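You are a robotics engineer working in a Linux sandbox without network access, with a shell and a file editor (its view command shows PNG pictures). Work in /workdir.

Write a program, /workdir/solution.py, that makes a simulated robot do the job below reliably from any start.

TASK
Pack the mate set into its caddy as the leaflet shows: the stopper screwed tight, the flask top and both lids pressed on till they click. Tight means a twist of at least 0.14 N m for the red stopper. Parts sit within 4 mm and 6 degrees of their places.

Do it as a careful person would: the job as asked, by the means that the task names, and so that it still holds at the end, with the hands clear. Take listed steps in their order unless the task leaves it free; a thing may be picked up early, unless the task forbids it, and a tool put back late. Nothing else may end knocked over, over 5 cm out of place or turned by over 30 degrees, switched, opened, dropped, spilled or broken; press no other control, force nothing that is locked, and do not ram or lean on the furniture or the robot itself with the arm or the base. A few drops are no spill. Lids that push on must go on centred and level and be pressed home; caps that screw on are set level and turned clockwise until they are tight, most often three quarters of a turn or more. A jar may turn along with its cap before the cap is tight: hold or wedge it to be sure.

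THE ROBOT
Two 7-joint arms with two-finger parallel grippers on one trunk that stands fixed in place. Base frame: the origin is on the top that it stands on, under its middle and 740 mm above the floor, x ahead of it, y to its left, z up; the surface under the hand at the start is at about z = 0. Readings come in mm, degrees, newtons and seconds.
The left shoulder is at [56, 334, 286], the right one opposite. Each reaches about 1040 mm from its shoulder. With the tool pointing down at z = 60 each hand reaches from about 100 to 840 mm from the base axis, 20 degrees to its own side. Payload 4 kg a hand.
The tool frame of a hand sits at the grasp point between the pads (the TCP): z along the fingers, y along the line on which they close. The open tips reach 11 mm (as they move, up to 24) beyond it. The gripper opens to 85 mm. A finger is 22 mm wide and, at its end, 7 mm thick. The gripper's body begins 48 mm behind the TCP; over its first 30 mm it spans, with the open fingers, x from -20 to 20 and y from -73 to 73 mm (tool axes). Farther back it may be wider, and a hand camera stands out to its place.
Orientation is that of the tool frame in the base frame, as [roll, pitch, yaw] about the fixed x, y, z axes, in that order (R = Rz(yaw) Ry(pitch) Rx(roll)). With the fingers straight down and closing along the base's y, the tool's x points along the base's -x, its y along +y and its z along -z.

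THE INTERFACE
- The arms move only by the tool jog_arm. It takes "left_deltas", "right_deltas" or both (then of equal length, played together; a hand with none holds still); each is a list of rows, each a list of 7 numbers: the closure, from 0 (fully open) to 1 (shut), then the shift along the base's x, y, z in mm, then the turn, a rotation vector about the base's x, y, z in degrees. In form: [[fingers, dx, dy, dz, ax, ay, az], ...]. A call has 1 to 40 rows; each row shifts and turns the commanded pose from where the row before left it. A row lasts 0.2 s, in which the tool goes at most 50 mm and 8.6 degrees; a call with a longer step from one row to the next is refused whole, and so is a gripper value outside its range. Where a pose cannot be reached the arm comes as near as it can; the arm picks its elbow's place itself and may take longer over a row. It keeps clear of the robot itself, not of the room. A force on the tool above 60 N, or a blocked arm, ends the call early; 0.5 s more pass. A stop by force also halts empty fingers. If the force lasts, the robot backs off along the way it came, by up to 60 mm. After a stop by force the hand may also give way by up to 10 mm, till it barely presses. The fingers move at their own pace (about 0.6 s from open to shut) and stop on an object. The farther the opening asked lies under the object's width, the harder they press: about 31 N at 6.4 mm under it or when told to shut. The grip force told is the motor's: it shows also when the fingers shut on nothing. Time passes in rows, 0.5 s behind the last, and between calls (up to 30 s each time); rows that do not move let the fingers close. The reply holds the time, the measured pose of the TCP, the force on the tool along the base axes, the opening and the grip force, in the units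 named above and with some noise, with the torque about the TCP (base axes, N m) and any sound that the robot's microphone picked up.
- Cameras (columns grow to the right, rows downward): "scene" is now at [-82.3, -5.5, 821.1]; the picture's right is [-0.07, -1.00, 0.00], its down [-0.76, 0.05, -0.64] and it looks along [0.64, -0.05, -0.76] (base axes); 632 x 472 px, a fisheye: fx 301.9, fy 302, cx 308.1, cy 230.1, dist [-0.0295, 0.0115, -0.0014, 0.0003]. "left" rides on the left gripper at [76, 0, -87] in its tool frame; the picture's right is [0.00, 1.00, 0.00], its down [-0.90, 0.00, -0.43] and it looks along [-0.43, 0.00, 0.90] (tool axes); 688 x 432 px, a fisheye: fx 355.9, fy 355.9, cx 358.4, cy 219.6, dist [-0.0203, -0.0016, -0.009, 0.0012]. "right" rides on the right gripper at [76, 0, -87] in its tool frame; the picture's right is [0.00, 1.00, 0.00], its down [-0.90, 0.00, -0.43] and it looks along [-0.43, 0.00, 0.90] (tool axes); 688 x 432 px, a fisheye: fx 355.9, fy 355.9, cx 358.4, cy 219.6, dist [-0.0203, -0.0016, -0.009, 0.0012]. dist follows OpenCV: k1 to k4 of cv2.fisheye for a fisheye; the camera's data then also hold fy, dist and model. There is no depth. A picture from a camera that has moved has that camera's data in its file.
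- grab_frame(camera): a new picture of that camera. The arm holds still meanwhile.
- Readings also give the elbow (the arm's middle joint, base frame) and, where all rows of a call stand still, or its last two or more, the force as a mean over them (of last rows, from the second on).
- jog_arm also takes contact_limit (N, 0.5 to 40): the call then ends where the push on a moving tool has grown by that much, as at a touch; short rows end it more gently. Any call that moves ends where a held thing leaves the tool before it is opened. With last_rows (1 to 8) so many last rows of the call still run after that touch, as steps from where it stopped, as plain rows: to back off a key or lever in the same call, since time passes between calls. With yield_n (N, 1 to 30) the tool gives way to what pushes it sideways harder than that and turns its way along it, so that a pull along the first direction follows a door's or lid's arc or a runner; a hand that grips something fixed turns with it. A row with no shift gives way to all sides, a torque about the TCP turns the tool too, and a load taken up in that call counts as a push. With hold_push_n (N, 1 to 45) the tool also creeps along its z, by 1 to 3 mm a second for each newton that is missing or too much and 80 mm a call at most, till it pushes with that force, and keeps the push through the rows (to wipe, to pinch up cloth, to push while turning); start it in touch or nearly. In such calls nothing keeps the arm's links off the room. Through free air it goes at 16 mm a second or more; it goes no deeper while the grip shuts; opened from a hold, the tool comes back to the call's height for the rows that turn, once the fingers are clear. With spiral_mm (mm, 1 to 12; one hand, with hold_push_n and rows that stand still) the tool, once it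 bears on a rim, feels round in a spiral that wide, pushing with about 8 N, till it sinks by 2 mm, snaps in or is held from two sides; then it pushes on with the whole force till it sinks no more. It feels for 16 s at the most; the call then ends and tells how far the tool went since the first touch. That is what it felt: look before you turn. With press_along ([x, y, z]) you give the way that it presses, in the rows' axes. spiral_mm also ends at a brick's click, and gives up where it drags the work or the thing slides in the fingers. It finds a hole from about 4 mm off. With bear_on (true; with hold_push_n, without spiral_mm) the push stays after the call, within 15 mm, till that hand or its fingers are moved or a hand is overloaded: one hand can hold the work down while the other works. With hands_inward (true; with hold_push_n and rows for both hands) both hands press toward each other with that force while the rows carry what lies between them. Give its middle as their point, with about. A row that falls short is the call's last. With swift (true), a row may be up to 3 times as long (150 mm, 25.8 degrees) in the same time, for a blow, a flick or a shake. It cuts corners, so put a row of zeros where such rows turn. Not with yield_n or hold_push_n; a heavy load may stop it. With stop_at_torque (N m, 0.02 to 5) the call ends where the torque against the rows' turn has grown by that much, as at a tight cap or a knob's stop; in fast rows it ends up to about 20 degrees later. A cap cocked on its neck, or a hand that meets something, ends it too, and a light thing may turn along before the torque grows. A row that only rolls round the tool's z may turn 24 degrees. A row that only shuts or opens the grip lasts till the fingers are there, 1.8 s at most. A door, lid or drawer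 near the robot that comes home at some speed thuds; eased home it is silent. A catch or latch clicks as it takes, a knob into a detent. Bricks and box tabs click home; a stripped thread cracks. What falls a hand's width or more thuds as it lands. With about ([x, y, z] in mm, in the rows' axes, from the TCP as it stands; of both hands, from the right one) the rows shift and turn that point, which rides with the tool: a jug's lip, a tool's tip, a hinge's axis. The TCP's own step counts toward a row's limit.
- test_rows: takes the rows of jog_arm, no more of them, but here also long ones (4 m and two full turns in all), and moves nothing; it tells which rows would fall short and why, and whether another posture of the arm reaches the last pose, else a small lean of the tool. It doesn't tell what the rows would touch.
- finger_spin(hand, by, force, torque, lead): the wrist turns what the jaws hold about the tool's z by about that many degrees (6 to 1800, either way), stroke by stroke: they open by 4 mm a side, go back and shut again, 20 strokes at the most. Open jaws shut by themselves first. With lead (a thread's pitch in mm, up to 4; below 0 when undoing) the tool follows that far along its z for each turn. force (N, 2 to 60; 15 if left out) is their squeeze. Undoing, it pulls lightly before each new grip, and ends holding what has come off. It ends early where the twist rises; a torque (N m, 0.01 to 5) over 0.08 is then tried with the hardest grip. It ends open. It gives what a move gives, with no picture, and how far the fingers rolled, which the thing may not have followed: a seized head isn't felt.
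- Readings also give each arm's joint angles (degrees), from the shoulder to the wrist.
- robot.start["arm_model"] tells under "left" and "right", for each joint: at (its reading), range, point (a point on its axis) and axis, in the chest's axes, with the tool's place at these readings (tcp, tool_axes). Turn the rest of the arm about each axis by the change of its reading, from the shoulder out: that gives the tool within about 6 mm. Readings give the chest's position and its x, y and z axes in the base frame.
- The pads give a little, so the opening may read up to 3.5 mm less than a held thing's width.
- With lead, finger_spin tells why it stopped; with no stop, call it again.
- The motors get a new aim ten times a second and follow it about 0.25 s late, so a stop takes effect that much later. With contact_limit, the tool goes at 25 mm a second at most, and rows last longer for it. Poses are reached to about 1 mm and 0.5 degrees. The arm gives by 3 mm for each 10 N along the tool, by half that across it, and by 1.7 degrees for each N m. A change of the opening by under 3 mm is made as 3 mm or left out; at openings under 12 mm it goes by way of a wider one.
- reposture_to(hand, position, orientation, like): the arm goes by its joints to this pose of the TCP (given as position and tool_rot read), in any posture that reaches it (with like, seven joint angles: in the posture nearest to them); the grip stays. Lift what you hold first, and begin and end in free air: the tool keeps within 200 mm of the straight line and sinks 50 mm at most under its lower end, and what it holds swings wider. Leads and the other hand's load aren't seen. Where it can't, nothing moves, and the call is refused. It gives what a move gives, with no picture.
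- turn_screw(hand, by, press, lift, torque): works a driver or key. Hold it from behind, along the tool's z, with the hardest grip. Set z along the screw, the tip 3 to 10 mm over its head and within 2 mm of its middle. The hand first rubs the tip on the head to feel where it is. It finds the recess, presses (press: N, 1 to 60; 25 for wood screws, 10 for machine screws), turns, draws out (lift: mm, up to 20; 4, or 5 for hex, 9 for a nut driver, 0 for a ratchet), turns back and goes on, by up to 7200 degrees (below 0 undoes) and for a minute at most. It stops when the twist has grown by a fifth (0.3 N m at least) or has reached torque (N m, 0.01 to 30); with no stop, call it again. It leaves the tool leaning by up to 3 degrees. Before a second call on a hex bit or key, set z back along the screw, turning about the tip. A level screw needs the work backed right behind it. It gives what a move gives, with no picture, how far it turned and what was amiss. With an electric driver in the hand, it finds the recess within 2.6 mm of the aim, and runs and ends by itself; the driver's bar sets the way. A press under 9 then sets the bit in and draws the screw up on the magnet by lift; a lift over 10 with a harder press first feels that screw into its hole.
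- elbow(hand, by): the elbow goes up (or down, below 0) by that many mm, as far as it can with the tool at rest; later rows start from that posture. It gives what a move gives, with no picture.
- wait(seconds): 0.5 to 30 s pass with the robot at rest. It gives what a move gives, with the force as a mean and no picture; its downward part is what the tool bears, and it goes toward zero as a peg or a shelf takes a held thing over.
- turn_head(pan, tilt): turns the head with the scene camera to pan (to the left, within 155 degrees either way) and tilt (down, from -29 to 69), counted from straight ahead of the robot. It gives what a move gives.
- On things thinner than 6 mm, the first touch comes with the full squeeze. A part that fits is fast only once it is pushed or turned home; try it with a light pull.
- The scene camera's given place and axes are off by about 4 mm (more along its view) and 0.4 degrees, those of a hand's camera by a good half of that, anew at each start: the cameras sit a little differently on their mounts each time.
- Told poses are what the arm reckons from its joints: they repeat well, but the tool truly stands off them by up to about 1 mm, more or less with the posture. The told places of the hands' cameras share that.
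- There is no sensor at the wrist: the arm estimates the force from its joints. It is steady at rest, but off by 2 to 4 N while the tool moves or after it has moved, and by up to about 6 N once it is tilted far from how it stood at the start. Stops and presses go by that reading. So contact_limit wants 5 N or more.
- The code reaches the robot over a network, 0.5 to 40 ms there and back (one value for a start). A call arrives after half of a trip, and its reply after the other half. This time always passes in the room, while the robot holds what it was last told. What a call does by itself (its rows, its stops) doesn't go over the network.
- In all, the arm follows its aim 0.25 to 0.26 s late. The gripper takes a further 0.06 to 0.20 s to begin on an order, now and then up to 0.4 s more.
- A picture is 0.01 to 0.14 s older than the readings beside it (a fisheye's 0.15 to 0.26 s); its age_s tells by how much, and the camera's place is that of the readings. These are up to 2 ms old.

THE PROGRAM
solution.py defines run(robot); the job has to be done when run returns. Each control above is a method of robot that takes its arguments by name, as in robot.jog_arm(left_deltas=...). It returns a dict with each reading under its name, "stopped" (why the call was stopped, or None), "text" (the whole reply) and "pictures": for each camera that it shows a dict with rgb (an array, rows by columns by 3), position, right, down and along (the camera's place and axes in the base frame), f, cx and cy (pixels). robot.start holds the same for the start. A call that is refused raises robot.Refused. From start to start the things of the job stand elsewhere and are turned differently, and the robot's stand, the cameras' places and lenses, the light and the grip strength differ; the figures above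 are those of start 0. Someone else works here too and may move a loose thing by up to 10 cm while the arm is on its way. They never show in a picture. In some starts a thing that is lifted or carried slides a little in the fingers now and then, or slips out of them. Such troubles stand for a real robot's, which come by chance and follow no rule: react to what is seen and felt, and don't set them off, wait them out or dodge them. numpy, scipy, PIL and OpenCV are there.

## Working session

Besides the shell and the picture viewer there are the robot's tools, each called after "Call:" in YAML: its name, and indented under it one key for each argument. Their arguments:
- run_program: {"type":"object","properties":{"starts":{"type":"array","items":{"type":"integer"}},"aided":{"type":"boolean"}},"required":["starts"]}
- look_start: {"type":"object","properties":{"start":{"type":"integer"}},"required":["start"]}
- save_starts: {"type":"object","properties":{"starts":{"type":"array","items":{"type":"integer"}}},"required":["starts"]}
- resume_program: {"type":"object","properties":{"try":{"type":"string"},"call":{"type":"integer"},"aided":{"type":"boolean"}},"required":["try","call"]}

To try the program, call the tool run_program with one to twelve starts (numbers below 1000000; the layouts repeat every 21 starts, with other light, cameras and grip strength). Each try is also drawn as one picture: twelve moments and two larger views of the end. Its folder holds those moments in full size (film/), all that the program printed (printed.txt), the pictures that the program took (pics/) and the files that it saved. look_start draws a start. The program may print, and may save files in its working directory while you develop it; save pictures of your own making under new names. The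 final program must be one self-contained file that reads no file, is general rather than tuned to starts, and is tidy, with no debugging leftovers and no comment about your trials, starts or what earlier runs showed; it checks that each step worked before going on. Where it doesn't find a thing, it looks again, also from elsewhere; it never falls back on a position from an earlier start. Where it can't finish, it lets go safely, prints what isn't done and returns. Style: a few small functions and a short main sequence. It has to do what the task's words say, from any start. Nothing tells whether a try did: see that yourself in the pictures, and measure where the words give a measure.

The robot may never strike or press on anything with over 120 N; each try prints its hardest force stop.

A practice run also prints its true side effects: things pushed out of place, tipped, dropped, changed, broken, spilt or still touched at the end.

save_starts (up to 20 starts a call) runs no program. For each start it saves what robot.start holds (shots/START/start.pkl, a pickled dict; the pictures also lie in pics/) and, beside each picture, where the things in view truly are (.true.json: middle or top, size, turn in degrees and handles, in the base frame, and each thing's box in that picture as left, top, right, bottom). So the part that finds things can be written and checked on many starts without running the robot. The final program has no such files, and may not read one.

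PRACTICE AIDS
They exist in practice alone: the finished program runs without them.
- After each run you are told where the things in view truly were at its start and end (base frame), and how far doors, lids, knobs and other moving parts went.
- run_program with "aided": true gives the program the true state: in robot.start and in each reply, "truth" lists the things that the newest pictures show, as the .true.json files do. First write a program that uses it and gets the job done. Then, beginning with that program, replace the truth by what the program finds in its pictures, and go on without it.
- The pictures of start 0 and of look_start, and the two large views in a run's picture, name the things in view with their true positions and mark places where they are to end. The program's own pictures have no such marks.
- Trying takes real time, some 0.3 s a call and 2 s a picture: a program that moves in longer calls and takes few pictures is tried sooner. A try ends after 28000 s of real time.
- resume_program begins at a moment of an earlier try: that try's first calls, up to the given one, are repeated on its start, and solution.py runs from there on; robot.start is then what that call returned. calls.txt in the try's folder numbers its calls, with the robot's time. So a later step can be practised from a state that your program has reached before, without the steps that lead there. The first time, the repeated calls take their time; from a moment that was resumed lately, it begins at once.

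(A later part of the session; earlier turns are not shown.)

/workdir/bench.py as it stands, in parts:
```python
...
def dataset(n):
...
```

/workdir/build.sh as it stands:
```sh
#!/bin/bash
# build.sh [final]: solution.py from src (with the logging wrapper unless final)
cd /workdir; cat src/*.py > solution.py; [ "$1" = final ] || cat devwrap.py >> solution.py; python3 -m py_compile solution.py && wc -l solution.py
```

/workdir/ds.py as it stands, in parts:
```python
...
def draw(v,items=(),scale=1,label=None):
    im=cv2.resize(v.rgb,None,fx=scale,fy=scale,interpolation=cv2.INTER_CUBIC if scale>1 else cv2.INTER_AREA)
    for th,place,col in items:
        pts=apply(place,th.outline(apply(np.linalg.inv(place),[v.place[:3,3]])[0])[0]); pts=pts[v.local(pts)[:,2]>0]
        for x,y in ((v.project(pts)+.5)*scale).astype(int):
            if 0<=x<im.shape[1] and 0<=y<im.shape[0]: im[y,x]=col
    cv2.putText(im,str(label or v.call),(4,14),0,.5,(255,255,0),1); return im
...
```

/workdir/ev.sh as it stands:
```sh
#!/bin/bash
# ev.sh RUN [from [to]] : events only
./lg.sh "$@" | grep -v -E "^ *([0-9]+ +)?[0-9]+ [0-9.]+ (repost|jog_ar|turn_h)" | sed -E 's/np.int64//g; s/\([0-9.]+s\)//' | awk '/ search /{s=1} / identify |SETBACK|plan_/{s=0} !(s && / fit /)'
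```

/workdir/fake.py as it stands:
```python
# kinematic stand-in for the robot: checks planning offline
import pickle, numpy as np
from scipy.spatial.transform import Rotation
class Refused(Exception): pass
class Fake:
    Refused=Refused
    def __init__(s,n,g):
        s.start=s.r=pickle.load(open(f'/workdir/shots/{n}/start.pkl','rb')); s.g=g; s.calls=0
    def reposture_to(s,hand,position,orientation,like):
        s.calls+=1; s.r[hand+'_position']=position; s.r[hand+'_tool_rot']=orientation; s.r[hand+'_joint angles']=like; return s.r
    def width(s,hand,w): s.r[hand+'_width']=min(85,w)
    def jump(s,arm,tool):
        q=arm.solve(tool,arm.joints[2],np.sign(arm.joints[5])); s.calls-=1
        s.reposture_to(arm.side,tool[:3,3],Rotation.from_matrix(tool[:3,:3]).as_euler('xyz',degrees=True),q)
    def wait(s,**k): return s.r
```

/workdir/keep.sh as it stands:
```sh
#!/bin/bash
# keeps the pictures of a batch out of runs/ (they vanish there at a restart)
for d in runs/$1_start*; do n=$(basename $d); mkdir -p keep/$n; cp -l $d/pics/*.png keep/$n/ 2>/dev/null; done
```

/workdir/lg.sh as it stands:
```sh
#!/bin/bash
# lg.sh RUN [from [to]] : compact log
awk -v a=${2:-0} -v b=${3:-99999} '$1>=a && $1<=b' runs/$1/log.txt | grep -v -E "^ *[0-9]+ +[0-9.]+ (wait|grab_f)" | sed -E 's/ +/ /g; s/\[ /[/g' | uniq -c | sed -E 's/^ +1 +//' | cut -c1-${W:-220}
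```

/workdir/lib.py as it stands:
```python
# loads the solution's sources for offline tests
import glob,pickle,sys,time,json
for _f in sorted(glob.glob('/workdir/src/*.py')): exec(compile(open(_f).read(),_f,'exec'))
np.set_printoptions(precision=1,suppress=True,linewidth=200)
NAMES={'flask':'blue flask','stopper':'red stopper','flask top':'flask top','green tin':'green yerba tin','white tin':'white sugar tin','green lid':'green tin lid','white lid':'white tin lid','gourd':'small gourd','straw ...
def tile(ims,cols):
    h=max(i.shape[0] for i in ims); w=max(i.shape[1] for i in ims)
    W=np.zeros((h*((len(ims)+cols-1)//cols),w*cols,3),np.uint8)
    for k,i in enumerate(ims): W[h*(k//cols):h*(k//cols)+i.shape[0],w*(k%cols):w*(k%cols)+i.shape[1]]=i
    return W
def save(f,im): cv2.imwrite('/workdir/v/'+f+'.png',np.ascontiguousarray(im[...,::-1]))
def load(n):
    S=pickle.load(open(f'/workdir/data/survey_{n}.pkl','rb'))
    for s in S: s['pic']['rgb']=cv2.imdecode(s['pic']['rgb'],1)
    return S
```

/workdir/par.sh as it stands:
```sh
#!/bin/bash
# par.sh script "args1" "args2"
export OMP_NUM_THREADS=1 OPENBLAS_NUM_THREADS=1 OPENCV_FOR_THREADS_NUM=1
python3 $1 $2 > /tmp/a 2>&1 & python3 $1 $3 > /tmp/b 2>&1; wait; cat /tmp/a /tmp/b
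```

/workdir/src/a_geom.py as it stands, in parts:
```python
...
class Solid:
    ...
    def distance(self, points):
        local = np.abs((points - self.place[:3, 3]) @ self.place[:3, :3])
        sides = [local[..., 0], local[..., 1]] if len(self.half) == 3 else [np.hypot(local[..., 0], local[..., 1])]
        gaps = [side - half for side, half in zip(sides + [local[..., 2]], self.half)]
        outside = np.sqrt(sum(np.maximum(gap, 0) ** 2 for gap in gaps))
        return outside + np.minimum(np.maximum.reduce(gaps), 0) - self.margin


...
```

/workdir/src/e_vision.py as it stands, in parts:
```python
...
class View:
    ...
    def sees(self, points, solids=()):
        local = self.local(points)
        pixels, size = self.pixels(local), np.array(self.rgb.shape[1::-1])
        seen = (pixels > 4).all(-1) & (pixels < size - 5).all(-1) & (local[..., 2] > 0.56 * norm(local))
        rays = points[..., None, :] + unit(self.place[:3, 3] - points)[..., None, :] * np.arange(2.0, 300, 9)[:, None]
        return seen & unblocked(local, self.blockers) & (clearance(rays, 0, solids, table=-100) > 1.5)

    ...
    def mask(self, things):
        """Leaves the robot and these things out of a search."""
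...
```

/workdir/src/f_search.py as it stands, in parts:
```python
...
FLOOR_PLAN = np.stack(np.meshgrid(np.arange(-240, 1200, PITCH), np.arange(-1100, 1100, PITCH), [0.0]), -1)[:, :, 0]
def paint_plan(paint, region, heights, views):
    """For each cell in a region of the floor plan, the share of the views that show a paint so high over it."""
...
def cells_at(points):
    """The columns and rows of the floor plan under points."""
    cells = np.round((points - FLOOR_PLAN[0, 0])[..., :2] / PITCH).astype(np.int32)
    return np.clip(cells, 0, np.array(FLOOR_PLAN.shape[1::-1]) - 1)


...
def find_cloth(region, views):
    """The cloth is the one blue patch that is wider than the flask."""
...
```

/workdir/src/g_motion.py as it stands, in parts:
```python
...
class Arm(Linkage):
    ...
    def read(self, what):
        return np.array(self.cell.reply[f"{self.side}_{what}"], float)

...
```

```bash
cd /workdir && sed -i 's/^TRIES=5$//' devwrap.py && ./build.sh && timeout 500 ./par.sh sim.py "3 10" "19 6"
```

```text
1863 solution.py
== 3
The mate set is packed.
clock 975 real 37 cpu 36 calls 543 pics 93 MB 143
== 10
The mate set is packed.
clock 930 real 67 cpu 102 calls 523 pics 92 MB 144
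== 19
The mate set is packed.
clock 970 real 51 cpu 50 calls 532 pics 90 MB 134
short 1
== 6
The mate set is packed.
clock 988 real 59 cpu 108 calls 567 pics 99 MB 147
```

Call:
run_program:
  starts: [63,64,65,66,67,68,69,70,71,72,73,74]
  aided: true

```text
start 63: the program ran to its end; ended at 1330 s after 628 calls; force stops 0; side effects: none; picture: runs/030_start63/film.png
truly, at the start (base frame, mm): mate caddy middle [537.0, 64.0, 23.0], turned -70.0 degrees; blue flask middle [185.0, -81.0, 91.0], turned -81.0 degrees; green yerba tin middle [733.0, 330.0, 58.0], turned 45.0 degrees; white sugar tin middle [824.0, 487.0, 22.0], turned -47.0 degrees; small gourd middle [350.0, -20.0, 47.0], turned -38.0 degrees; metal straw middle [654.0, 378.0, 92.0], turned 45.0 degrees; straw brush middle [696.0, 417.0, 83.0], turned 45.0 degrees; red stopper middle [394.0, -231.0, 18.0], turned 47.0 degrees; flask top middle [414.0, -82.0, 35.0], turned -56.0 degrees; green tin lid middle [863.0, 337.0, 22.0], turned 170.0 degrees; white tin lid middle [663.0, 174.0, 14.0], turned 131.0 degrees; flask board middle [316.0, -90.0, 4.0], turned 42.0 degrees
truly, at the end (base frame, mm): mate caddy middle [537.0, 64.0, 23.0], turned -70.0 degrees; blue flask middle [509.0, 167.0, 95.0], turned -17.0 degrees; green yerba tin middle [536.0, 101.0, 62.0], turned 86.0 degrees; white sugar tin middle [563.0, 40.0, 55.0], turned 51.0 degrees; small gourd middle [579.0, -30.0, 51.0], turned -23.0 degrees; metal straw middle [501.0, 52.0, 96.0], turned 14.0 degrees; straw brush middle [521.0, -3.0, 87.0], turned -19.0 degrees; flask top middle [509.0, 167.0, 179.0], turned -32.0 degrees; green tin lid middle [536.0, 101.0, 116.0], turned -104.0 degrees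; white tin lid middle [563.0, 40.0, 101.0], turned 112.0 degrees; mate set leaflet middle [342.0, 342.0, 133.0], turned 54.0 degrees
Setback: the white tin gets no nearer to its place
The mate set is packed.
clock 1330 real 2191 cpu 271 calls 628 pics 113 MB 237

start 64: the program ran to its end; ended at 1052 s after 567 calls; force stops 0; side effects: none; picture: runs/030_start64/film.png
truly, at the start (base frame, mm): mate caddy middle [538.0, -187.0, 23.0], turned -49.0 degrees; blue flask middle [298.0, -574.0, 29.0], turned -82.0 degrees; green yerba tin middle [506.0, 31.0, 58.0], turned 174.0 degrees; white sugar tin middle [503.0, 148.0, 51.0], turned -95.0 degrees; small gourd middle [482.0, -429.0, 47.0], turned 38.0 degrees; metal straw middle [445.0, 91.0, 92.0], turned 87.0 degrees; straw brush middle [451.0, 148.0, 83.0], turned 86.0 degrees; red stopper middle [667.0, -559.0, 18.0], turned -69.0 degrees; flask top middle [559.0, -539.0, 35.0], turned -147.0 degrees; green tin lid middle [654.0, 202.0, 19.0], turned -10.0 degrees; white tin lid middle [599.0, 29.0, 22.0], turned -30.0 degrees; tin board middle [531.0, 116.0, 19.0], turned 87.0 degrees; flask board middle [527.0, -508.0, 4.0], turned 94.0 degrees; mate set leaflet middle [263.0, -223.0, 133.0], turned 88.0 degrees
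truly, at the end (base frame, mm): mate caddy middle [538.0, -188.0, 23.0], turned -49.0 degrees; blue flask middle [473.0, -101.0, 95.0], turned -166.0 degrees; green yerba tin middle [524.0, -152.0, 62.0], turned 144.0 degrees; white sugar tin middle [570.0, -200.0, 55.0], turned 120.0 degrees; small gourd middle [608.0, -262.0, 51.0], turned 62.0 degrees; metal straw middle [508.0, -211.0, 96.0], turned 56.0 degrees; straw brush middle [547.0, -257.0, 87.0], turned 29.0 degrees; flask top middle [473.0, -101.0, 179.0], turned -90.0 degrees; green tin lid middle [524.0, -152.0, 116.0], turned -47.0 degrees; white tin lid middle [570.0, -200.0, 101.0], turned -124.0 degrees; sky-blue t-shirt middle [384.0, -773.0, 32.0], its own corners (two of the hem, then the upper outer ends) [[380.0, -694.0, 1.0], [388.0, -766.0, 1.0], [286.0, -822.0, 1.0], [461.0, -718.0, 1.0]], the middle of its top edge [362.0, -857.0, 5.0], 20% lying open
Setback: the white tin slipped out of the fingers
Setback: the brush doesn't seem to sit right
Setback: the brush doesn't seem to sit right
The mate set is packed.
clock 1052 real 1806 cpu 125 calls 567 pics 108 MB 223

start 65: the program ran to its end; ended at 1322 s after 665 calls; force stops 0; side effects: none; picture: runs/030_start65/film.png
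truly, at the start (base frame, mm): mate caddy middle [520.0, 238.0, 23.0], turned -40.0 degrees; blue flask middle [812.0, 180.0, 91.0], turned -145.0 degrees; green yerba tin middle [287.0, 183.0, 58.0], turned 175.0 degrees; white sugar tin middle [76.0, 186.0, 22.0], turned -93.0 degrees; small gourd middle [652.0, 73.0, 31.0], turned 117.0 degrees; metal straw middle [259.0, 105.0, 92.0], turned 175.0 degrees; straw brush middle [202.0, 113.0, 83.0], turned 175.0 degrees; red stopper middle [741.0, 252.0, 23.0], turned 97.0 degrees; flask top middle [952.0, 285.0, 31.0], turned 159.0 degrees; green tin lid middle [241.0, 271.0, 22.0], turned 139.0 degrees; white tin lid middle [323.0, 267.0, 22.0], turned -102.0 degrees; mate set leaflet middle [412.0, -86.0, 133.0], turned 171.0 degrees; tin board middle [237.0, 192.0, 19.0], turned 175.0 degrees
truly, at the end (base frame, mm): mate caddy middle [520.0, 239.0, 23.0], turned -40.0 degrees; blue flask middle [441.0, 314.0, 95.0], turned 162.0 degrees; green yerba tin middle [500.0, 272.0, 62.0], turned -151.0 degrees; white sugar tin middle [554.0, 232.0, 55.0], turned -129.0 degrees; small gourd middle [601.0, 178.0, 51.0], turned -176.0 degrees; metal straw middle [493.0, 211.0, 96.0], turned -149.0 degrees; straw brush middle [537.0, 171.0, 87.0], turned 179.0 degrees; flask top middle [441.0, 314.0, 179.0], turned 102.0 degrees; green tin lid middle [500.0, 272.0, 117.0], turned 67.0 degrees; white tin lid middle [554.0, 232.0, 101.0], turned -93.0 degrees
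Setback: the stopper slipped out of the fingers
Setback: the white tin slipped out of the fingers
Setback: the brush doesn't seem to sit right
Setback: the brush doesn't seem to sit right
The mate set is packed.
clock 1322 real 2209 cpu 220 calls 665 pics 124 MB 234

start 66: the program ran to its end; ended at 982 s after 516 calls; force stops 0; side effects: none; picture: runs/030_start66/film.png
truly, at the start (base frame, mm): mate caddy middle [594.0, -208.0, 23.0], turned -103.0 degrees; blue flask middle [617.0, -435.0, 91.0], turned 120.0 degrees; green yerba tin middle [425.0, -68.0, 50.0], turned -6.0 degrees; white sugar tin middle [516.0, 283.0, 22.0], turned -6.0 degrees; small gourd middle [393.0, -416.0, 44.0], turned -101.0 degrees; metal straw middle [445.0, 80.0, 92.0], turned 90.0 degrees; straw brush middle [448.0, 137.0, 83.0], turned 90.0 degrees; red stopper middle [568.0, -538.0, 23.0], turned 94.0 degrees; flask top middle [663.0, -576.0, 31.0], turned 134.0 degrees; green tin lid middle [632.0, 222.0, 19.0], turned 100.0 degrees; white tin lid middle [509.0, 41.0, 22.0], turned 179.0 degrees; mate set leaflet middle [248.0, -215.0, 133.0], turned 89.0 degrees; tin board middle [530.0, 110.0, 19.0], turned 90.0 degrees; flask board middle [530.0, -490.0, 4.0], turned 90.0 degrees
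truly, at the end (base frame, mm): mate caddy middle [594.0, -208.0, 23.0], turned -103.0 degrees; blue flask middle [627.0, -105.0, 95.0], turned 148.0 degrees; green yerba tin middle [615.0, -175.0, 62.0], turned -30.0 degrees; white sugar tin middle [603.0, -241.0, 55.0], turned -161.0 degrees; small gourd middle [576.0, -309.0, 51.0], turned 163.0 degrees; metal straw middle [557.0, -197.0, 96.0], turned 62.0 degrees; straw brush middle [542.0, -256.0, 87.0], turned 35.0 degrees; flask top middle [627.0, -105.0, 179.0], turned 174.0 degrees; green tin lid middle [615.0, -175.0, 116.0], turned 10.0 degrees; white tin lid middle [603.0, -241.0, 101.0], turned 142.0 degrees; sky-blue t-shirt middle [384.0, -773.0, 32.0], its own corners (two of the hem, then the upper outer ends) [[380.0, -694.0, 1.0], [388.0, -766.0, 1.0], [286.0, -822.0, 1.0], [461.0, -718.0, 1.0]], the middle of its top edge [362.0, -857.0, 5.0], 20% lying open
The mate set is packed.
clock 982 real 1684 cpu 124 calls 516 pics 96 MB 227

start 67: the program ran to its end; ended at 870 s after 472 calls; force stops 0; side effects: none; picture: runs/030_start67/film.png
truly, at the start (base frame, mm): mate caddy middle [436.0, -15.0, 23.0], turned 30.0 degrees; blue flask middle [357.0, -374.0, 91.0], turned -131.0 degrees; green yerba tin middle [401.0, 239.0, 58.0], turned 8.0 degrees; white sugar tin middle [402.0, 356.0, 51.0], turned -145.0 degrees; small gourd middle [339.0, -223.0, 47.0], turned 79.0 degrees; metal straw middle [341.0, 306.0, 92.0], turned 80.0 degrees; straw brush middle [353.0, 362.0, 83.0], turned 80.0 degrees; red stopper middle [543.0, -280.0, 23.0], turned 18.0 degrees; flask top middle [473.0, -378.0, 35.0], turned 90.0 degrees; green tin lid middle [562.0,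 402.0, 19.0], turned 46.0 degrees; white tin lid middle [498.0, 198.0, 20.0], turned -54.0 degrees; flask board middle [427.0, -287.0, 4.0], turned 84.0 degrees; tin board middle [430.0, 321.0, 19.0], turned 80.0 degrees; mate set leaflet middle [164.0, 48.0, 133.0], turned 91.0 degrees
truly, at the end (base frame, mm): mate caddy middle [436.0, -16.0, 23.0], turned 30.0 degrees; blue flask middle [339.0, -64.0, 95.0], turned -81.0 degrees; green yerba tin middle [400.0, -24.0, 62.0], turned 69.0 degrees; white sugar tin middle [454.0, 13.0, 55.0], turned 57.0 degrees; small gourd middle [522.0, 42.0, 51.0], turned 75.0 degrees; metal straw middle [454.0, -49.0, 96.0], turned 53.0 degrees; straw brush middle [503.0, -18.0, 87.0], turned 55.0 degrees; flask top middle [339.0, -64.0, 179.0], turned 146.0 degrees; green tin lid middle [400.0, -24.0, 116.0], turned -37.0 degrees; white tin lid middle [454.0, 13.0, 101.0], turned -52.0 degrees; sky-blue t-shirt middle [284.0, -573.0, 32.0], its own corners (two of the hem, then the upper outer ends) [[280.0, -494.0, 1.0], [288.0, -566.0, 1.0], [186.0, -622.0, 1.0], [361.0, -518.0, 1.0]], the middle of its top edge [262.0, -657.0, 5.0], 20% lying open
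The mate set is packed.
clock 870 real 1631 cpu 102 calls 472 pics 89 MB 223

start 68: the program ran to its end; ended at 1016 s after 527 calls; force stops 0; side effects: none; picture: runs/030_start68/film.png
truly, at the start (base frame, mm): mate caddy middle [433.0, -37.0, 23.0], turned -148.0 degrees; blue flask middle [758.0, -276.0, 91.0], turned -112.0 degrees; green yerba tin middle [261.0, 170.0, 58.0], turned 49.0 degrees; white sugar tin middle [-25.0, 141.0, 22.0], turned -135.0 degrees; small gourd middle [555.0, -303.0, 47.0], turned 23.0 degrees; metal straw middle [190.0, 87.0, 92.0], turned 138.0 degrees; straw brush middle [149.0, 127.0, 83.0], turned 138.0 degrees; red stopper middle [696.0, -236.0, 23.0], turned 22.0 degrees; flask top middle [714.0, -145.0, 33.0], turned -119.0 degrees; green tin lid middle [385.0, 179.0, 18.0], turned 120.0 degrees; white tin lid middle [228.0, 26.0, 20.0], turned 108.0 degrees; mate set leaflet middle [268.0, -256.0, 133.0], turned 136.0 degrees; tin board middle [225.0, 170.0, 19.0], turned 138.0 degrees; flask board middle [670.0, -270.0, 4.0], turned 153.0 degrees
truly, at the end (base frame, mm): mate caddy middle [433.0, -37.0, 23.0], turned -148.0 degrees; blue flask middle [529.0, 13.0, 95.0], turned -94.0 degrees; green yerba tin middle [471.0, -29.0, 62.0], turned -105.0 degrees; white sugar tin middle [417.0, -67.0, 55.0], turned -151.0 degrees; small gourd middle [349.0, -96.0, 51.0], turned 50.0 degrees; metal straw middle [414.0, -5.0, 96.0], turned 103.0 degrees; straw brush middle [365.0, -37.0, 87.0], turned 106.0 degrees; flask top middle [529.0, 13.0, 179.0], turned -126.0 degrees; green tin lid middle [471.0, -29.0, 116.0], turned 95.0 degrees; white tin lid middle [417.0, -67.0, 101.0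], turned 122.0 degrees
Setback: the brush doesn't seem to sit right
The mate set is packed.
clock 1016 real 1875 cpu 146 calls 527 pics 99 MB 243

start 69: the program ran to its end; ended at 1131 s after 528 calls; force stops 0; side effects: none; picture: runs/030_start69/film.png
truly, at the start (base frame, mm): mate caddy middle [615.0, -215.0, 23.0], turned -110.0 degrees; blue flask middle [685.0, -704.0, 29.0], turned 17.0 degrees; green yerba tin middle [456.0, -48.0, 50.0], turned 48.0 degrees; white sugar tin middle [523.0, 194.0, 51.0], turned 44.0 degrees; small gourd middle [390.0, -494.0, 43.0], turned -37.0 degrees; metal straw middle [464.0, 90.0, 92.0], turned 88.0 degrees; straw brush middle [469.0, 147.0, 83.0], turned 88.0 degrees; red stopper middle [490.0, -451.0, 23.0], turned 146.0 degrees; flask top middle [664.0, -434.0, 32.0], turned -92.0 degrees; green tin lid middle [646.0, 226.0, 20.0], turned -2.0 degrees; white tin lid middle [599.0, 96.0, 22.0], turned 43.0 degrees; flask board middle [530.0, -490.0, 4.0], turned 90.0 degrees; mate set leaflet middle [257.0, -215.0, 133.0], turned 93.0 degrees; tin board middle [550.0, 117.0, 19.0], turned 88.0 degrees
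truly, at the end (base frame, mm): mate caddy middle [615.0, -215.0, 23.0], turned -110.0 degrees; blue flask middle [685.0, -704.0, 29.0], turned 17.0 degrees; green yerba tin middle [456.0, -48.0, 50.0], turned 48.0 degrees; white sugar tin middle [523.0, 194.0, 51.0], turned 44.0 degrees; small gourd middle [390.0, -494.0, 43.0], turned -37.0 degrees; metal straw middle [464.0, 90.0, 92.0], turned 88.0 degrees; straw brush middle [469.0, 147.0, 83.0], turned 88.0 degrees; red stopper middle [490.0, -451.0, 23.0], turned 146.0 degrees; flask top middle [664.0, -434.0, 32.0], turned -92.0 degrees; green tin lid middle [646.0, 226.0, 20.0], turned -2.0 degrees; white tin lid middle [599.0, 96.0, 22.0], turned 43.0 degrees; sky-blue t-shirt middle [384.0, -773.0, 32.0], its own corners (two of the hem, then the upper outer ends) [[380.0, -694.0, 1.0], [388.0, -766.0, 1.0], [286.0, -822.0, 1.0], [461.0, -718.0, 1.0]], the middle of its top edge [362.0, -857.0, 5.0], 20% lying open
Setback: the flask isn't where it was
Setback: the flask isn't where it was
Setback: the flask isn't where it was
Setback: the flask isn't where it was
Setback: the flask isn't where it was
Setback: the flask isn't where it was
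Setback: the flask isn't where it was
Setback: the flask isn't where it was
Not done: flask, stopper, flask top, white tin, green tin, green lid, white lid, gourd, straw, brush
clock 1131 real 1712 cpu 260 calls 528 pics 133 MB 278

start 70: the program ran to its end; ended at 976 s after 515 calls; force stops 0; side effects: none; picture: runs/030_start70/film.png
truly, at the start (base frame, mm): mate caddy middle [509.0, -72.0, 23.0], turned -115.0 degrees; blue flask middle [655.0, -376.0, 91.0], turned 69.0 degrees; green yerba tin middle [415.0, 104.0, 50.0], turned -47.0 degrees; white sugar tin middle [215.0, 185.0, 51.0], turned -62.0 degrees; small gourd middle [530.0, -333.0, 43.0], turned 172.0 degrees; metal straw middle [176.0, 94.0, 92.0], turned 128.0 degrees; straw brush middle [143.0, 141.0, 83.0], turned 127.0 degrees; red stopper middle [591.0, -253.0, 23.0], turned 91.0 degrees; flask top middle [755.0, -277.0, 35.0], turned 30.0 degrees; green tin lid middle [105.0, 196.0, 22.0], turned -64.0 degrees; white tin lid middle [320.0, 205.0, 22.0], turned -4.0 degrees; mate set leaflet middle [226.0, -210.0, 133.0], turned 140.0 degrees; tin board middle [225.0, 170.0, 19.0], turned 128.0 degrees; flask board middle [650.0, -255.0, 4.0], turned 135.0 degrees
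truly, at the end (base frame, mm): mate caddy middle [509.0, -72.0, 23.0], turned -115.0 degrees; blue flask middle [561.0, 22.0, 95.0], turned 110.0 degrees; green yerba tin middle [536.0, -44.0, 62.0], turned 59.0 degrees; white sugar tin middle [512.0, -106.0, 55.0], turned -104.0 degrees; small gourd middle [471.0, -167.0, 51.0], turned -172.0 degrees; metal straw middle [477.0, -54.0, 96.0], turned 84.0 degrees; straw brush middle [452.0, -110.0, 87.0], turned 52.0 degrees; flask top middle [561.0, 22.0, 179.0], turned 70.0 degrees; green tin lid middle [536.0, -44.0, 116.0], turned -120.0 degrees; white tin lid middle [512.0, -106.0, 101.0], turned -55.0 degrees
Setback: the white lid isn't where it was
Setback: the brush doesn't seem to sit right
The mate set is packed.
clock 976 real 1623 cpu 116 calls 515 pics 98 MB 239

start 71: the program ran to its end; ended at 878 s after 462 calls; force stops 0; side effects: none; picture: runs/030_start71/film.png
truly, at the start (base frame, mm): mate caddy middle [552.0, 258.0, 23.0], turned 178.0 degrees; blue flask middle [455.0, -23.0, 91.0], turned -108.0 degrees; green yerba tin middle [455.0, 531.0, 58.0], turned -108.0 degrees; white sugar tin middle [491.0, 775.0, 22.0], turned 3.0 degrees; small gourd middle [456.0, 73.0, 47.0], turned 3.0 degrees; metal straw middle [429.0, 582.0, 92.0], turned 90.0 degrees; straw brush middle [431.0, 639.0, 83.0], turned 90.0 degrees; red stopper middle [555.0, 86.0, 23.0], turned 0.0 degrees; flask top middle [541.0, -90.0, 35.0], turned -23.0 degrees; green tin lid middle [661.0, 723.0, 14.0], turned -168.0 degrees; white tin lid middle [602.0, 530.0, 22.0], turned -117.0 degrees; mate set leaflet middle [246.0, 383.0, 133.0], turned 87.0 degrees; sky-blue t-shirt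 middle [384.0, -273.0, 32.0], its own corners (two of the hem, then the upper outer ends) [[380.0, -194.0, 1.0], [388.0, -266.0, 1.0], [286.0, -322.0, 1.0], [461.0, -218.0, 1.0]], the middle of its top edge [362.0, -357.0, 5.0], 20% lying open; tin board middle [514.0, 612.0, 19.0], turned 90.0 degrees
truly, at the end (base frame, mm): mate caddy middle [552.0, 258.0, 23.0], turned 178.0 degrees; blue flask middle [661.0, 246.0, 95.0], turned -65.0 degrees; green yerba tin middle [589.0, 245.0, 62.0], turned 178.0 degrees; white sugar tin middle [522.0, 243.0, 55.0], turned -156.0 degrees; small gourd middle [450.0, 257.0, 51.0], turned 25.0 degrees; metal straw middle [555.0, 295.0, 96.0], turned 46.0 degrees; straw brush middle [495.0, 298.0, 87.0], turned 34.0 degrees; flask top middle [661.0, 246.0, 179.0], turned 7.0 degrees; green tin lid middle [589.0, 245.0, 116.0], turned 146.0 degrees; white tin lid middle [522.0, 243.0, 101.0], turned -142.0 degrees; mate set leaflet middle [246.0, 383.0, 133.0], turned 87.0 degrees
Setback: the white tin doesn't seem to sit right
The mate set is packed.
clock 878 real 1515 cpu 115 calls 462 pics 89 MB 211

start 72: the program ran to its end; ended at 945 s after 501 calls; force stops 0; side effects: none; picture: runs/030_start72/film.png
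truly, at the start (base frame, mm): mate caddy middle [543.0, 200.0, 23.0], turned -152.0 degrees; blue flask middle [932.0, 229.0, 91.0], turned 142.0 degrees; green yerba tin middle [334.0, 140.0, 58.0], turned -115.0 degrees; white sugar tin middle [188.0, 279.0, 51.0], turned 94.0 degrees; small gourd middle [772.0, 203.0, 47.0], turned 89.0 degrees; metal straw middle [270.0, 95.0, 92.0], turned 180.0 degrees; straw brush middle [213.0, 98.0, 83.0], turned 180.0 degrees; red stopper middle [846.0, 265.0, 23.0], turned -60.0 degrees; flask top middle [752.0, 300.0, 31.0], turned -173.0 degrees; green tin lid middle [136.0, 102.0, 21.0], turned 74.0 degrees; white tin lid middle [309.0, 220.0, 22.0], turned 14.0 degrees; mate set leaflet middle [484.0, -104.0, 133.0], turned -168.0 degrees; tin board middle [240.0, 180.0, 19.0], turned -180.0 degrees
truly, at the end (base frame, mm): mate caddy middle [543.0, 199.0, 23.0], turned -152.0 degrees; blue flask middle [643.0, 243.0, 95.0], turned 94.0 degrees; green yerba tin middle [581.0, 205.0, 62.0], turned 68.0 degrees; white sugar tin middle [524.0, 171.0, 55.0], turned -10.0 degrees; small gourd middle [456.0, 147.0, 51.0], turned 15.0 degrees; metal straw middle [527.0, 234.0, 96.0], turned -138.0 degrees; straw brush middle [471.0, 207.0, 87.0], turned -127.0 degrees; flask top middle [643.0, 243.0, 179.0], turned 168.0 degrees; green tin lid middle [581.0, 205.0, 116.0], turned -8.0 degrees; white tin lid middle [524.0, 171.0, 101.0], turned 19.0 degrees
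Setback: the brush doesn't seem to sit right
The mate set is packed.
clock 945 real 1608 cpu 121 calls 501 pics 96 MB 227

start 73: the program ran to its end; ended at 1123 s after 593 calls; force stops 0; side effects: none; picture: runs/030_start73/film.png
truly, at the start (base frame, mm): mate caddy middle [606.0, 193.0, 23.0], turned -91.0 degrees; blue flask middle [922.0, -41.0, 29.0], turned -179.0 degrees; green yerba tin middle [417.0, 259.0, 50.0], turned -171.0 degrees; white sugar tin middle [145.0, 93.0, 51.0], turned 34.0 degrees; small gourd middle [749.0, 98.0, 47.0], turned -176.0 degrees; metal straw middle [265.0, 116.0, 92.0], turned -179.0 degrees; straw brush middle [207.0, 118.0, 83.0], turned -179.0 degrees; red stopper middle [869.0, 152.0, 23.0], turned 99.0 degrees; flask top middle [775.0, 318.0, 31.0], turned -92.0 degrees; green tin lid middle [139.0, 252.0, 22.0], turned 107.0 degrees; white tin lid middle [405.0, 82.0, 14.0], turned 44.0 degrees; mate set leaflet middle [458.0, -105.0, 133.0], turned 169.0 degrees; tin board middle [234.0, 201.0, 19.0], turned -179.0 degrees
truly, at the end (base frame, mm): mate caddy middle [606.0, 192.0, 23.0], turned -91.0 degrees; blue flask middle [615.0, 300.0, 95.0], turned 109.0 degrees; green yerba tin middle [619.0, 229.0, 62.0], turned -1.0 degrees; white sugar tin middle [623.0, 162.0, 55.0], turned -7.0 degrees; small gourd middle [611.0, 91.0, 51.0], turned -150.0 degrees; metal straw middle [569.0, 196.0, 96.0], turned -141.0 degrees; straw brush middle [567.0, 135.0, 87.0], turned 122.0 degrees; flask top middle [615.0, 300.0, 179.0], turned -95.0 degrees; green tin lid middle [619.0, 229.0, 116.0], turned -25.0 degrees; white tin lid middle [623.0, 162.0, 101.0], turned 56.0 degrees
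Setback: the straw doesn't seem to sit right
Setback: the brush doesn't seem to sit right
Setback: the brush doesn't seem to sit right
The mate set is packed.
clock 1123 real 1899 cpu 168 calls 593 pics 113 MB 229

start 74: the program ran to its end; ended at 1150 s after 560 calls; force stops 0; side effects: none; picture: runs/030_start74/film.png
truly, at the start (base frame, mm): mate caddy middle [548.0, 147.0, 23.0], turned -72.0 degrees; blue flask middle [204.0, -40.0, 91.0], turned 46.0 degrees; green yerba tin middle [677.0, 315.0, 58.0], turned -113.0 degrees; white sugar tin middle [799.0, 521.0, 22.0], turned 132.0 degrees; small gourd middle [317.0, 23.0, 47.0], turned -72.0 degrees; metal straw middle [654.0, 378.0, 92.0], turned 45.0 degrees; straw brush middle [696.0, 417.0, 83.0], turned 45.0 degrees; red stopper middle [425.0, -22.0, 17.0], turned -16.0 degrees; flask top middle [472.0, -117.0, 31.0], turned 102.0 degrees; green tin lid middle [793.0, 394.0, 22.0], turned -42.0 degrees; white tin lid middle [786.0, 246.0, 22.0], turned -150.0 degrees; flask board middle [311.0, -85.0, 4.0], turned 45.0 degrees; mate set leaflet middle [336.0, 327.0, 133.0], turned 44.0 degrees
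truly, at the end (base frame, mm): mate caddy middle [548.0, 147.0, 23.0], turned -72.0 degrees; blue flask middle [524.0, 254.0, 95.0], turned 98.0 degrees; green yerba tin middle [548.0, 185.0, 62.0], turned -107.0 degrees; white sugar tin middle [573.0, 123.0, 55.0], turned 143.0 degrees; small gourd middle [585.0, 51.0, 51.0], turned -54.0 degrees; metal straw middle [511.0, 137.0, 96.0], turned 13.0 degrees; straw brush middle [529.0, 80.0, 87.0], turned -18.0 degrees; flask top middle [524.0, 254.0, 179.0], turned 159.0 degrees; green tin lid middle [548.0, 185.0, 116.0], turned -1.0 degrees; white tin lid middle [573.0, 123.0, 101.0], turned -164.0 degrees; mate set leaflet middle [336.0, 327.0, 133.0], turned 44.0 degrees
The mate set is packed.
clock 1150 real 2122 cpu 217 calls 560 pics 102 MB 226
```

```bash
cd /workdir && ./keep.sh 030 && ./ev.sh 030_start69 0 190 | cut -c1-200
```

```text
25 48.1 search leaflet v5 [0.58, 0.47, 0.45, 0.42] [260.5 -216.5 132.5] T0 err[3.5 -1.5 -0.5] t0 
37 71.5 search leaflet v8 [0.61, 0.5, 0.45, 0.39] [258.5 -215.5 132.5] T0 err[1.5 -0.5 -0.5] t0 
37 71.5 search caddy v8 [0.71, 0.46, 0.43, 0.4] [615.7 -211.2 23. ] T0 err[0.7 3.8 0. ] t0 
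37 71.5 search stopper v8 [0.76, 0.55, 0.51, 0.49] [491.2 -447.8 23.1] T5 err[1.2 3.2 0.1] t0 
37 71.5 search green lid v8 [0.62, 0.49, 0.42, 0.37] [643.1 225.5 23.7] T6 err[-2.9 -0.5 3.7] t13 
37 71.5 search flask v8 [0.26, 0.25, 0.21, 0.21] [637.4 -620. 70.7] T87 err[-47.6 84. 41.7] t90 
37 71.5 search green tin v8 [0.66, 0.37, 0.35, 0.35] [457. -47. 55.3] T1 err[1. 1. 5.3] t0 
37 71.5 search gourd v8 [0.71, 0.48, 0.47, 0.44] [392.3 -494.1 48.3] T16 err[2.3 -0.1 5.3] t14 
37 71.5 search white lid v8 [0.64, 0.51, 0.37, 0.34] [596.5 98.2 23.9] T4 err[-2.5 2.2 1.9] t0 
37 71.5 search flask top v8 [0.64, 0.49, 0.49, 0.46] [666.7 -431. 31.6] T8 err[2.7 3. -0.4] t12 
37 71.5 search white tin v8 [0.59, 0.47, 0.39, 0.37] [522. 193.6 52.5] T2 err[-1. -0.4 1.5] t0 
37 71.5 search brush v8 [0.58, 0.4, 0.4, 0.39] [471. 146.5 83.2] T3 err[2. -0.5 0.2] t3 
37 71.5 search straw v8 [0.56, 0.44, 0.31, 0.31] [465.4 90.9 92.2] T1 err[1.4 0.9 0.2] t0 
51 105.9 search leaflet v11 [0.6, 0.49, 0.45, 0.39] [258.5 -215.5 132.5] T0 err[1.5 -0.5 -0.5] t0 
51 105.9 search caddy v11 [0.73, 0.47, 0.43, 0.43] [614.5 -210.5 23. ] T0 err[-0.5 4.5 0. ] t0 
51 105.9 search stopper v11 [0.82, 0.55, 0.52] [491.5 -448.6 23. ] T2 err[1.5 2.4 -0. ] t0 
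51 105.9 search green lid v11 [0.68, 0.53, 0.41, 0.38] [643.1 225.5 23.7] T6 err[-2.9 -0.5 3.7] t13 
51 105.9 search flask v11 [0.25, 0.25, 0.24, 0.23] [641.8 -625.6 64.7] T92 err[-43.2 78.4 35.7] t90 
51 105.9 search green tin v11 [0.68, 0.36, 0.35, 0.35] [455.2 -46.6 54.1] T1 err[-0.8 1.4 4.1] t0 
51 105.9 search gourd v11 [0.73, 0.48, 0.46, 0.45] [392.4 -493. 44.7] T17 err[2.4 1. 1.7] t14 
51 105.9 search white lid v11 [0.72, 0.56, 0.34, 0.33] [597. 99.2 24.5] T4 err[-2. 3.2 2.5] t0 
51 105.9 search flask top v11 [0.67, 0.49, 0.46, 0.46] [666.7 -431. 31.6] T8 err[2.7 3. -0.4] t12 
51 105.9 search white tin v11 [0.64, 0.46, 0.38, 0.37] [522. 193.6 52.5] T2 err[-1. -0.4 1.5] t0 
51 105.9 search brush v11 [0.58, 0.42, 0.41, 0.4] [467.9 150.3 83. ] T3 err[-1.1 3.3 -0. ] t3 
51 105.9 search straw v11 [0.58, 0.44, 0.31, 0.3] [463. 90. 93.3] T1 err[-1. -0. 1.3] t0 
51 105.9 survey clutter [463.7 121.8] [52. 14. 38.] clutter [509.2 -736.1] [242.2 87. 45. ] clutter [468.6 -734.9] [197.6 59.9 115. ] table [360. -236.] 
63 141.4 search caddy v3 [0.51, 0.37, 0.35, 0.3] [614.4 -210.5 23. ] T0 err[-0.6 4.5 0. ] t0 
63 141.4 identify caddy [614.9 -214.7 22.7] T0 err[-0.1 0.3 -0.3] t0 share 0.98 like 0.45 mount [3.1 -0.5 -2.2] [0.01, -0.09, 0.45] 
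78 173.6 search caddy v3 [0.51, 0.34, 0.33, 0.32] [614.6 -211.8 22.7] T0 err[-0.4 3.2 -0.3] t0 
78 173.6 identify caddy [613.8 -214.1 23.4] T0 err[-1.2 0.9 0.4] t0 share 0.96 like 0.48 mount [2.4 0.8 1. ] [0.08, 0.07, 0.08] 
78 173.6 plan_move flask right (50, 180) h108 cost 3.7 
86 193.0 search flask v2 [0.29, 0.28, 0.25, 0.25] [681.2 -633.4 124.6] T11 err[-3.8 70.6 95.6] t90 
86 193.0 SETBACK the flask isn't where it was
95 209.5 search flask v2 [0.22, 0.2, 0.18, 0.18] [420. -753. 121.4] T11 err[-265. -49. 92.4] t90 
101 219.1 search flask v4 [0.25, 0.23, 0.22, 0.22] [658.5 -622.1 37.1] T99 err[-26.5 81.9 8.1] t90 
123 256.1 search stopper v10 [0.82, 0.53] [488.8 -448.3 23.1] T7 err[-1.2 2.7 0.1] t0 
123 256.1 search green lid v10 [0.65, 0.5, 0.34, 0.32] [643.3 227.4 20.2] T9 err[-2.7 1.4 0.2] t13 
123 256.1 search flask v10 [0.36, 0.35, 0.34, 0.33] [426.1 -821.3 68.4] T80 err[-258.9 -117.3 39.4] t90 
123 256.1 search green tin v10 [0.64, 0.38, 0.35, 0.34] [454.5 -48. 52.8] T0 err[-1.5 0. 2.8] t0 
123 256.1 search gourd v10 [0.7, 0.46, 0.43, 0.41] [389.6 -492.4 45. ] T14 err[-0.4 1.6 2. ] t14 
123 256.1 search white lid v10 [0.69, 0.53, 0.34, 0.32] [596.2 96.7 24. ] T3 err[-2.8 0.7 2. ] t0 
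123 256.1 search flask top v10 [0.6, 0.46, 0.44, 0.42] [661.2 -431. 33.2] T12 err[-2.8 3. 1.2] t12 
123 256.1 search white tin v10 [0.61, 0.47, 0.46, 0.43] [521.5 194. 51.9] T2 err[-1.5 0. 0.9] t0 
123 256.1 search brush v10 [0.62, 0.49, 0.46, 0.39] [466.6 146.4 83.4] T1 err[-2.4 -0.6 0.4] t3 
123 256.1 search straw v10 [0.64, 0.32, 0.26, 0.26] [459.9 93.2 92.3] T3 err[-4.1 3.2 0.3] t0 
126 263.8 search stopper v11 [0.82, 0.53] [488.3 -448.4 23.4] T8 err[-1.7 2.6 0.4] t0 
126 263.8 search green lid v11 [0.74, 0.53, 0.35, 0.34] [645.3 226.8 20.3] T5 err[-0.7 0.8 0.3] t13 
126 263.8 search flask v11 [0.37, 0.35, 0.34, 0.3] [425.4 -820.5 69.7] T80 err[-259.6 -116.5 40.7] t90 
126 263.8 search green tin v11 [0.68, 0.4, 0.37, 0.36] [454.5 -48. 52.8] T0 err[-1.5 0. 2.8] t0 
126 263.8 search gourd v11 [0.7, 0.47, 0.43, 0.41] [389.6 -492.4 45. ] T14 err[-0.4 1.6 2. ] t14 
126 263.8 search white lid v11 [0.72, 0.58, 0.33, 0.3] [597.4 95.6 22.9] T5 err[-1.6 -0.4 0.9] t0 
126 263.8 search flask top v11 [0.61, 0.47, 0.46, 0.43] [662.3 -432.1 32.1] T15 err[-1.7 1.9 0.1] t12 
126 263.8 search white tin v11 [0.67, 0.52, 0.4, 0.39] [521.1 194.6 51.7] T0 err[-1.9 0.6 0.7] t0 
126 263.8 search brush v11 [0.66, 0.5, 0.4, 0.4] [465.7 147.5 83.6] T4 err[-3.3 0.5 0.6] t3 
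126 263.8 search straw v11 [0.65, 0.32, 0.28, 0.25] [461.3 89.7 91.2] T1 err[-2.7 -0.3 -0.8] t0 
126 263.8 plan_move flask NONE 
135 297.4 search flask v2 [0.17, 0.17, 0.16, 0.16] [398.4 -693.4 63.1] T90 err[-286.6 10.6 34.1] t90 
135 297.4 SETBACK the flask isn't where it was
144 313.1 search flask v2 [0.36, 0.36, 0.35, 0.33] [387.2 -864.1 56.1] T103 err[-297.8 -160.1 27.1] t90 
148 322.3 search flask v3 [0.37, 0.36, 0.33, 0.33] [384.4 -864.6 55.2] T105 err[-300.6 -160.6 26.2] t90 
173 364.2 search stopper v10 [0.78, 0.5, 0.5] [489.1 -448.4 23.9] T6 err[-0.9 2.6 0.9] t0 
173 364.2 search green lid v10 [0.67, 0.53, 0.36, 0.36] [644.3 226.6 20.3] T12 err[-1.7 0.6 0.3] t13 
173 364.2 search flask v10 [0.38, 0.35, 0.33, 0.32] [382.8 -861.8 55.1] T104 err[-302.2 -157.8 26.1] t90 
173 364.2 search green tin v10 [0.64, 0.38, 0.36, 0.33] [454.1 -48.2 52. ] T2 err[-1.9 -0.2 2. ] t0 
173 364.2 search gourd v10 [0.67, 0.46, 0.4, 0.39] [388.8 -493.8 44.8] T14 err[-1.2 0.2 1.8] t14 
173 364.2 search white lid v10 [0.69, 0.51, 0.37, 0.36] [596.8 95.6 23.7] T1 err[-2.2 -0.4 1.7] t0 
173 364.2 search flask top v10 [0.48, 0.47, 0.44, 0.43] [663.4 -431.9 32.4] T15 err[-0.6 2.1 0.4] t12 
173 364.2 search white tin v10 [0.64, 0.54, 0.53, 0.46] [520.6 194.4 50.9] T2 err[-2.4 0.4 -0.1] t0 
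173 364.2 search brush v10 [0.63, 0.44, 0.4, 0.4] [466.6 146.2 82.4] T3 err[-2.4 -0.8 -0.6] t3 
173 364.2 search straw v10 [0.66, 0.28, 0.26, 0.26] [462. 90.8 90.8] T1 err[-2. 0.8 -1.2] t0 
184 384.6 search stopper v13 [0.81, 0.53] [489.5 -449.3 23. ] T5 err[-0.5 1.7 0. ] t0 
184 384.6 search green lid v13 [0.77, 0.57, 0.38, 0.36] [644.9 226.6 19.2] T11 err[-1.1 0.6 -0.8] t13 
184 384.6 search flask v13 [0.38, 0.36, 0.33, 0.33] [381.7 -859.7 54.7] T105 err[-303.3 -155.7 25.7] t90 
184 384.6 search green tin v13 [0.72, 0.39, 0.39, 0.35] [454.1 -48.2 52. ] T2 err[-1.9 -0.2 2. ] t0 
184 384.6 search gourd v13 [0.72, 0.44, 0.43, 0.41] [388.8 -493.8 44.8] T14 err[-1.2 0.2 1.8] t14 
184 384.6 search white lid v13 [0.78, 0.6, 0.37, 0.36] [598. 96.3 24.3] T4 err[-1. 0.3 2.3] t0 
184 384.6 search flask top v13 [0.58, 0.5, 0.46, 0.44] [663.3 -431.4 30.3] T12 err[-0.7 2.6 -1.7] t12 
184 384.6 search white tin v13 [0.71, 0.44, 0.37, 0.37] [520.8 194.8 51.5] T1 err[-2.2 0.8 0.5] t0 
184 384.6 search brush v13 [0.7, 0.41, 0.4, 0.4] [467.1 147.9 82.6] T2 err[-1.9 0.9 -0.4] t3 
184 384.6 search straw v13 [0.68, 0.31, 0.3, 0.28] [461.5 90.9 92.1] T1 err[-2.5 0.9 0.1] t0 
184 384.6 plan_move flask right (90, 0) h162 cost 1.2 DRAW 
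```

```bash
cd /workdir && cat > t_dbg.py <<'EOF'
exec(open('bench.py').read())
ims=[]
for n in ('030_start69','027_start6','030_start64'):
    c,V,T=dataset(n); reg=c.table.distance(FLOOR_PLAN)<0
    for v in V: v.mask([])
    for h in (10,65):
        p=paint_plan('blue',reg,h,V); im=np.dstack([np.uint8(255*p)]*3)
        cl=find_cloth(reg,V); cc=cells_at(cl.low); 
        if h==10: im[cc[:,1],cc[:,0],0]=0
        ims.append(cv2.resize(im[20:130,60:200],None,fx=3,fy=3,interpolation=0))
    if n=='030_start69':
        W=[v for v in V if v.sees(np.array([T['flask']['centre']]))[0]]
        save('b',tile([draw(v,scale=.6) for v in W[:6]],3))
save('a',np.vstack([tile(ims[::2]+ims[1::2],3)]))
EOF
python t_dbg.py
```

```text
(no output)
```

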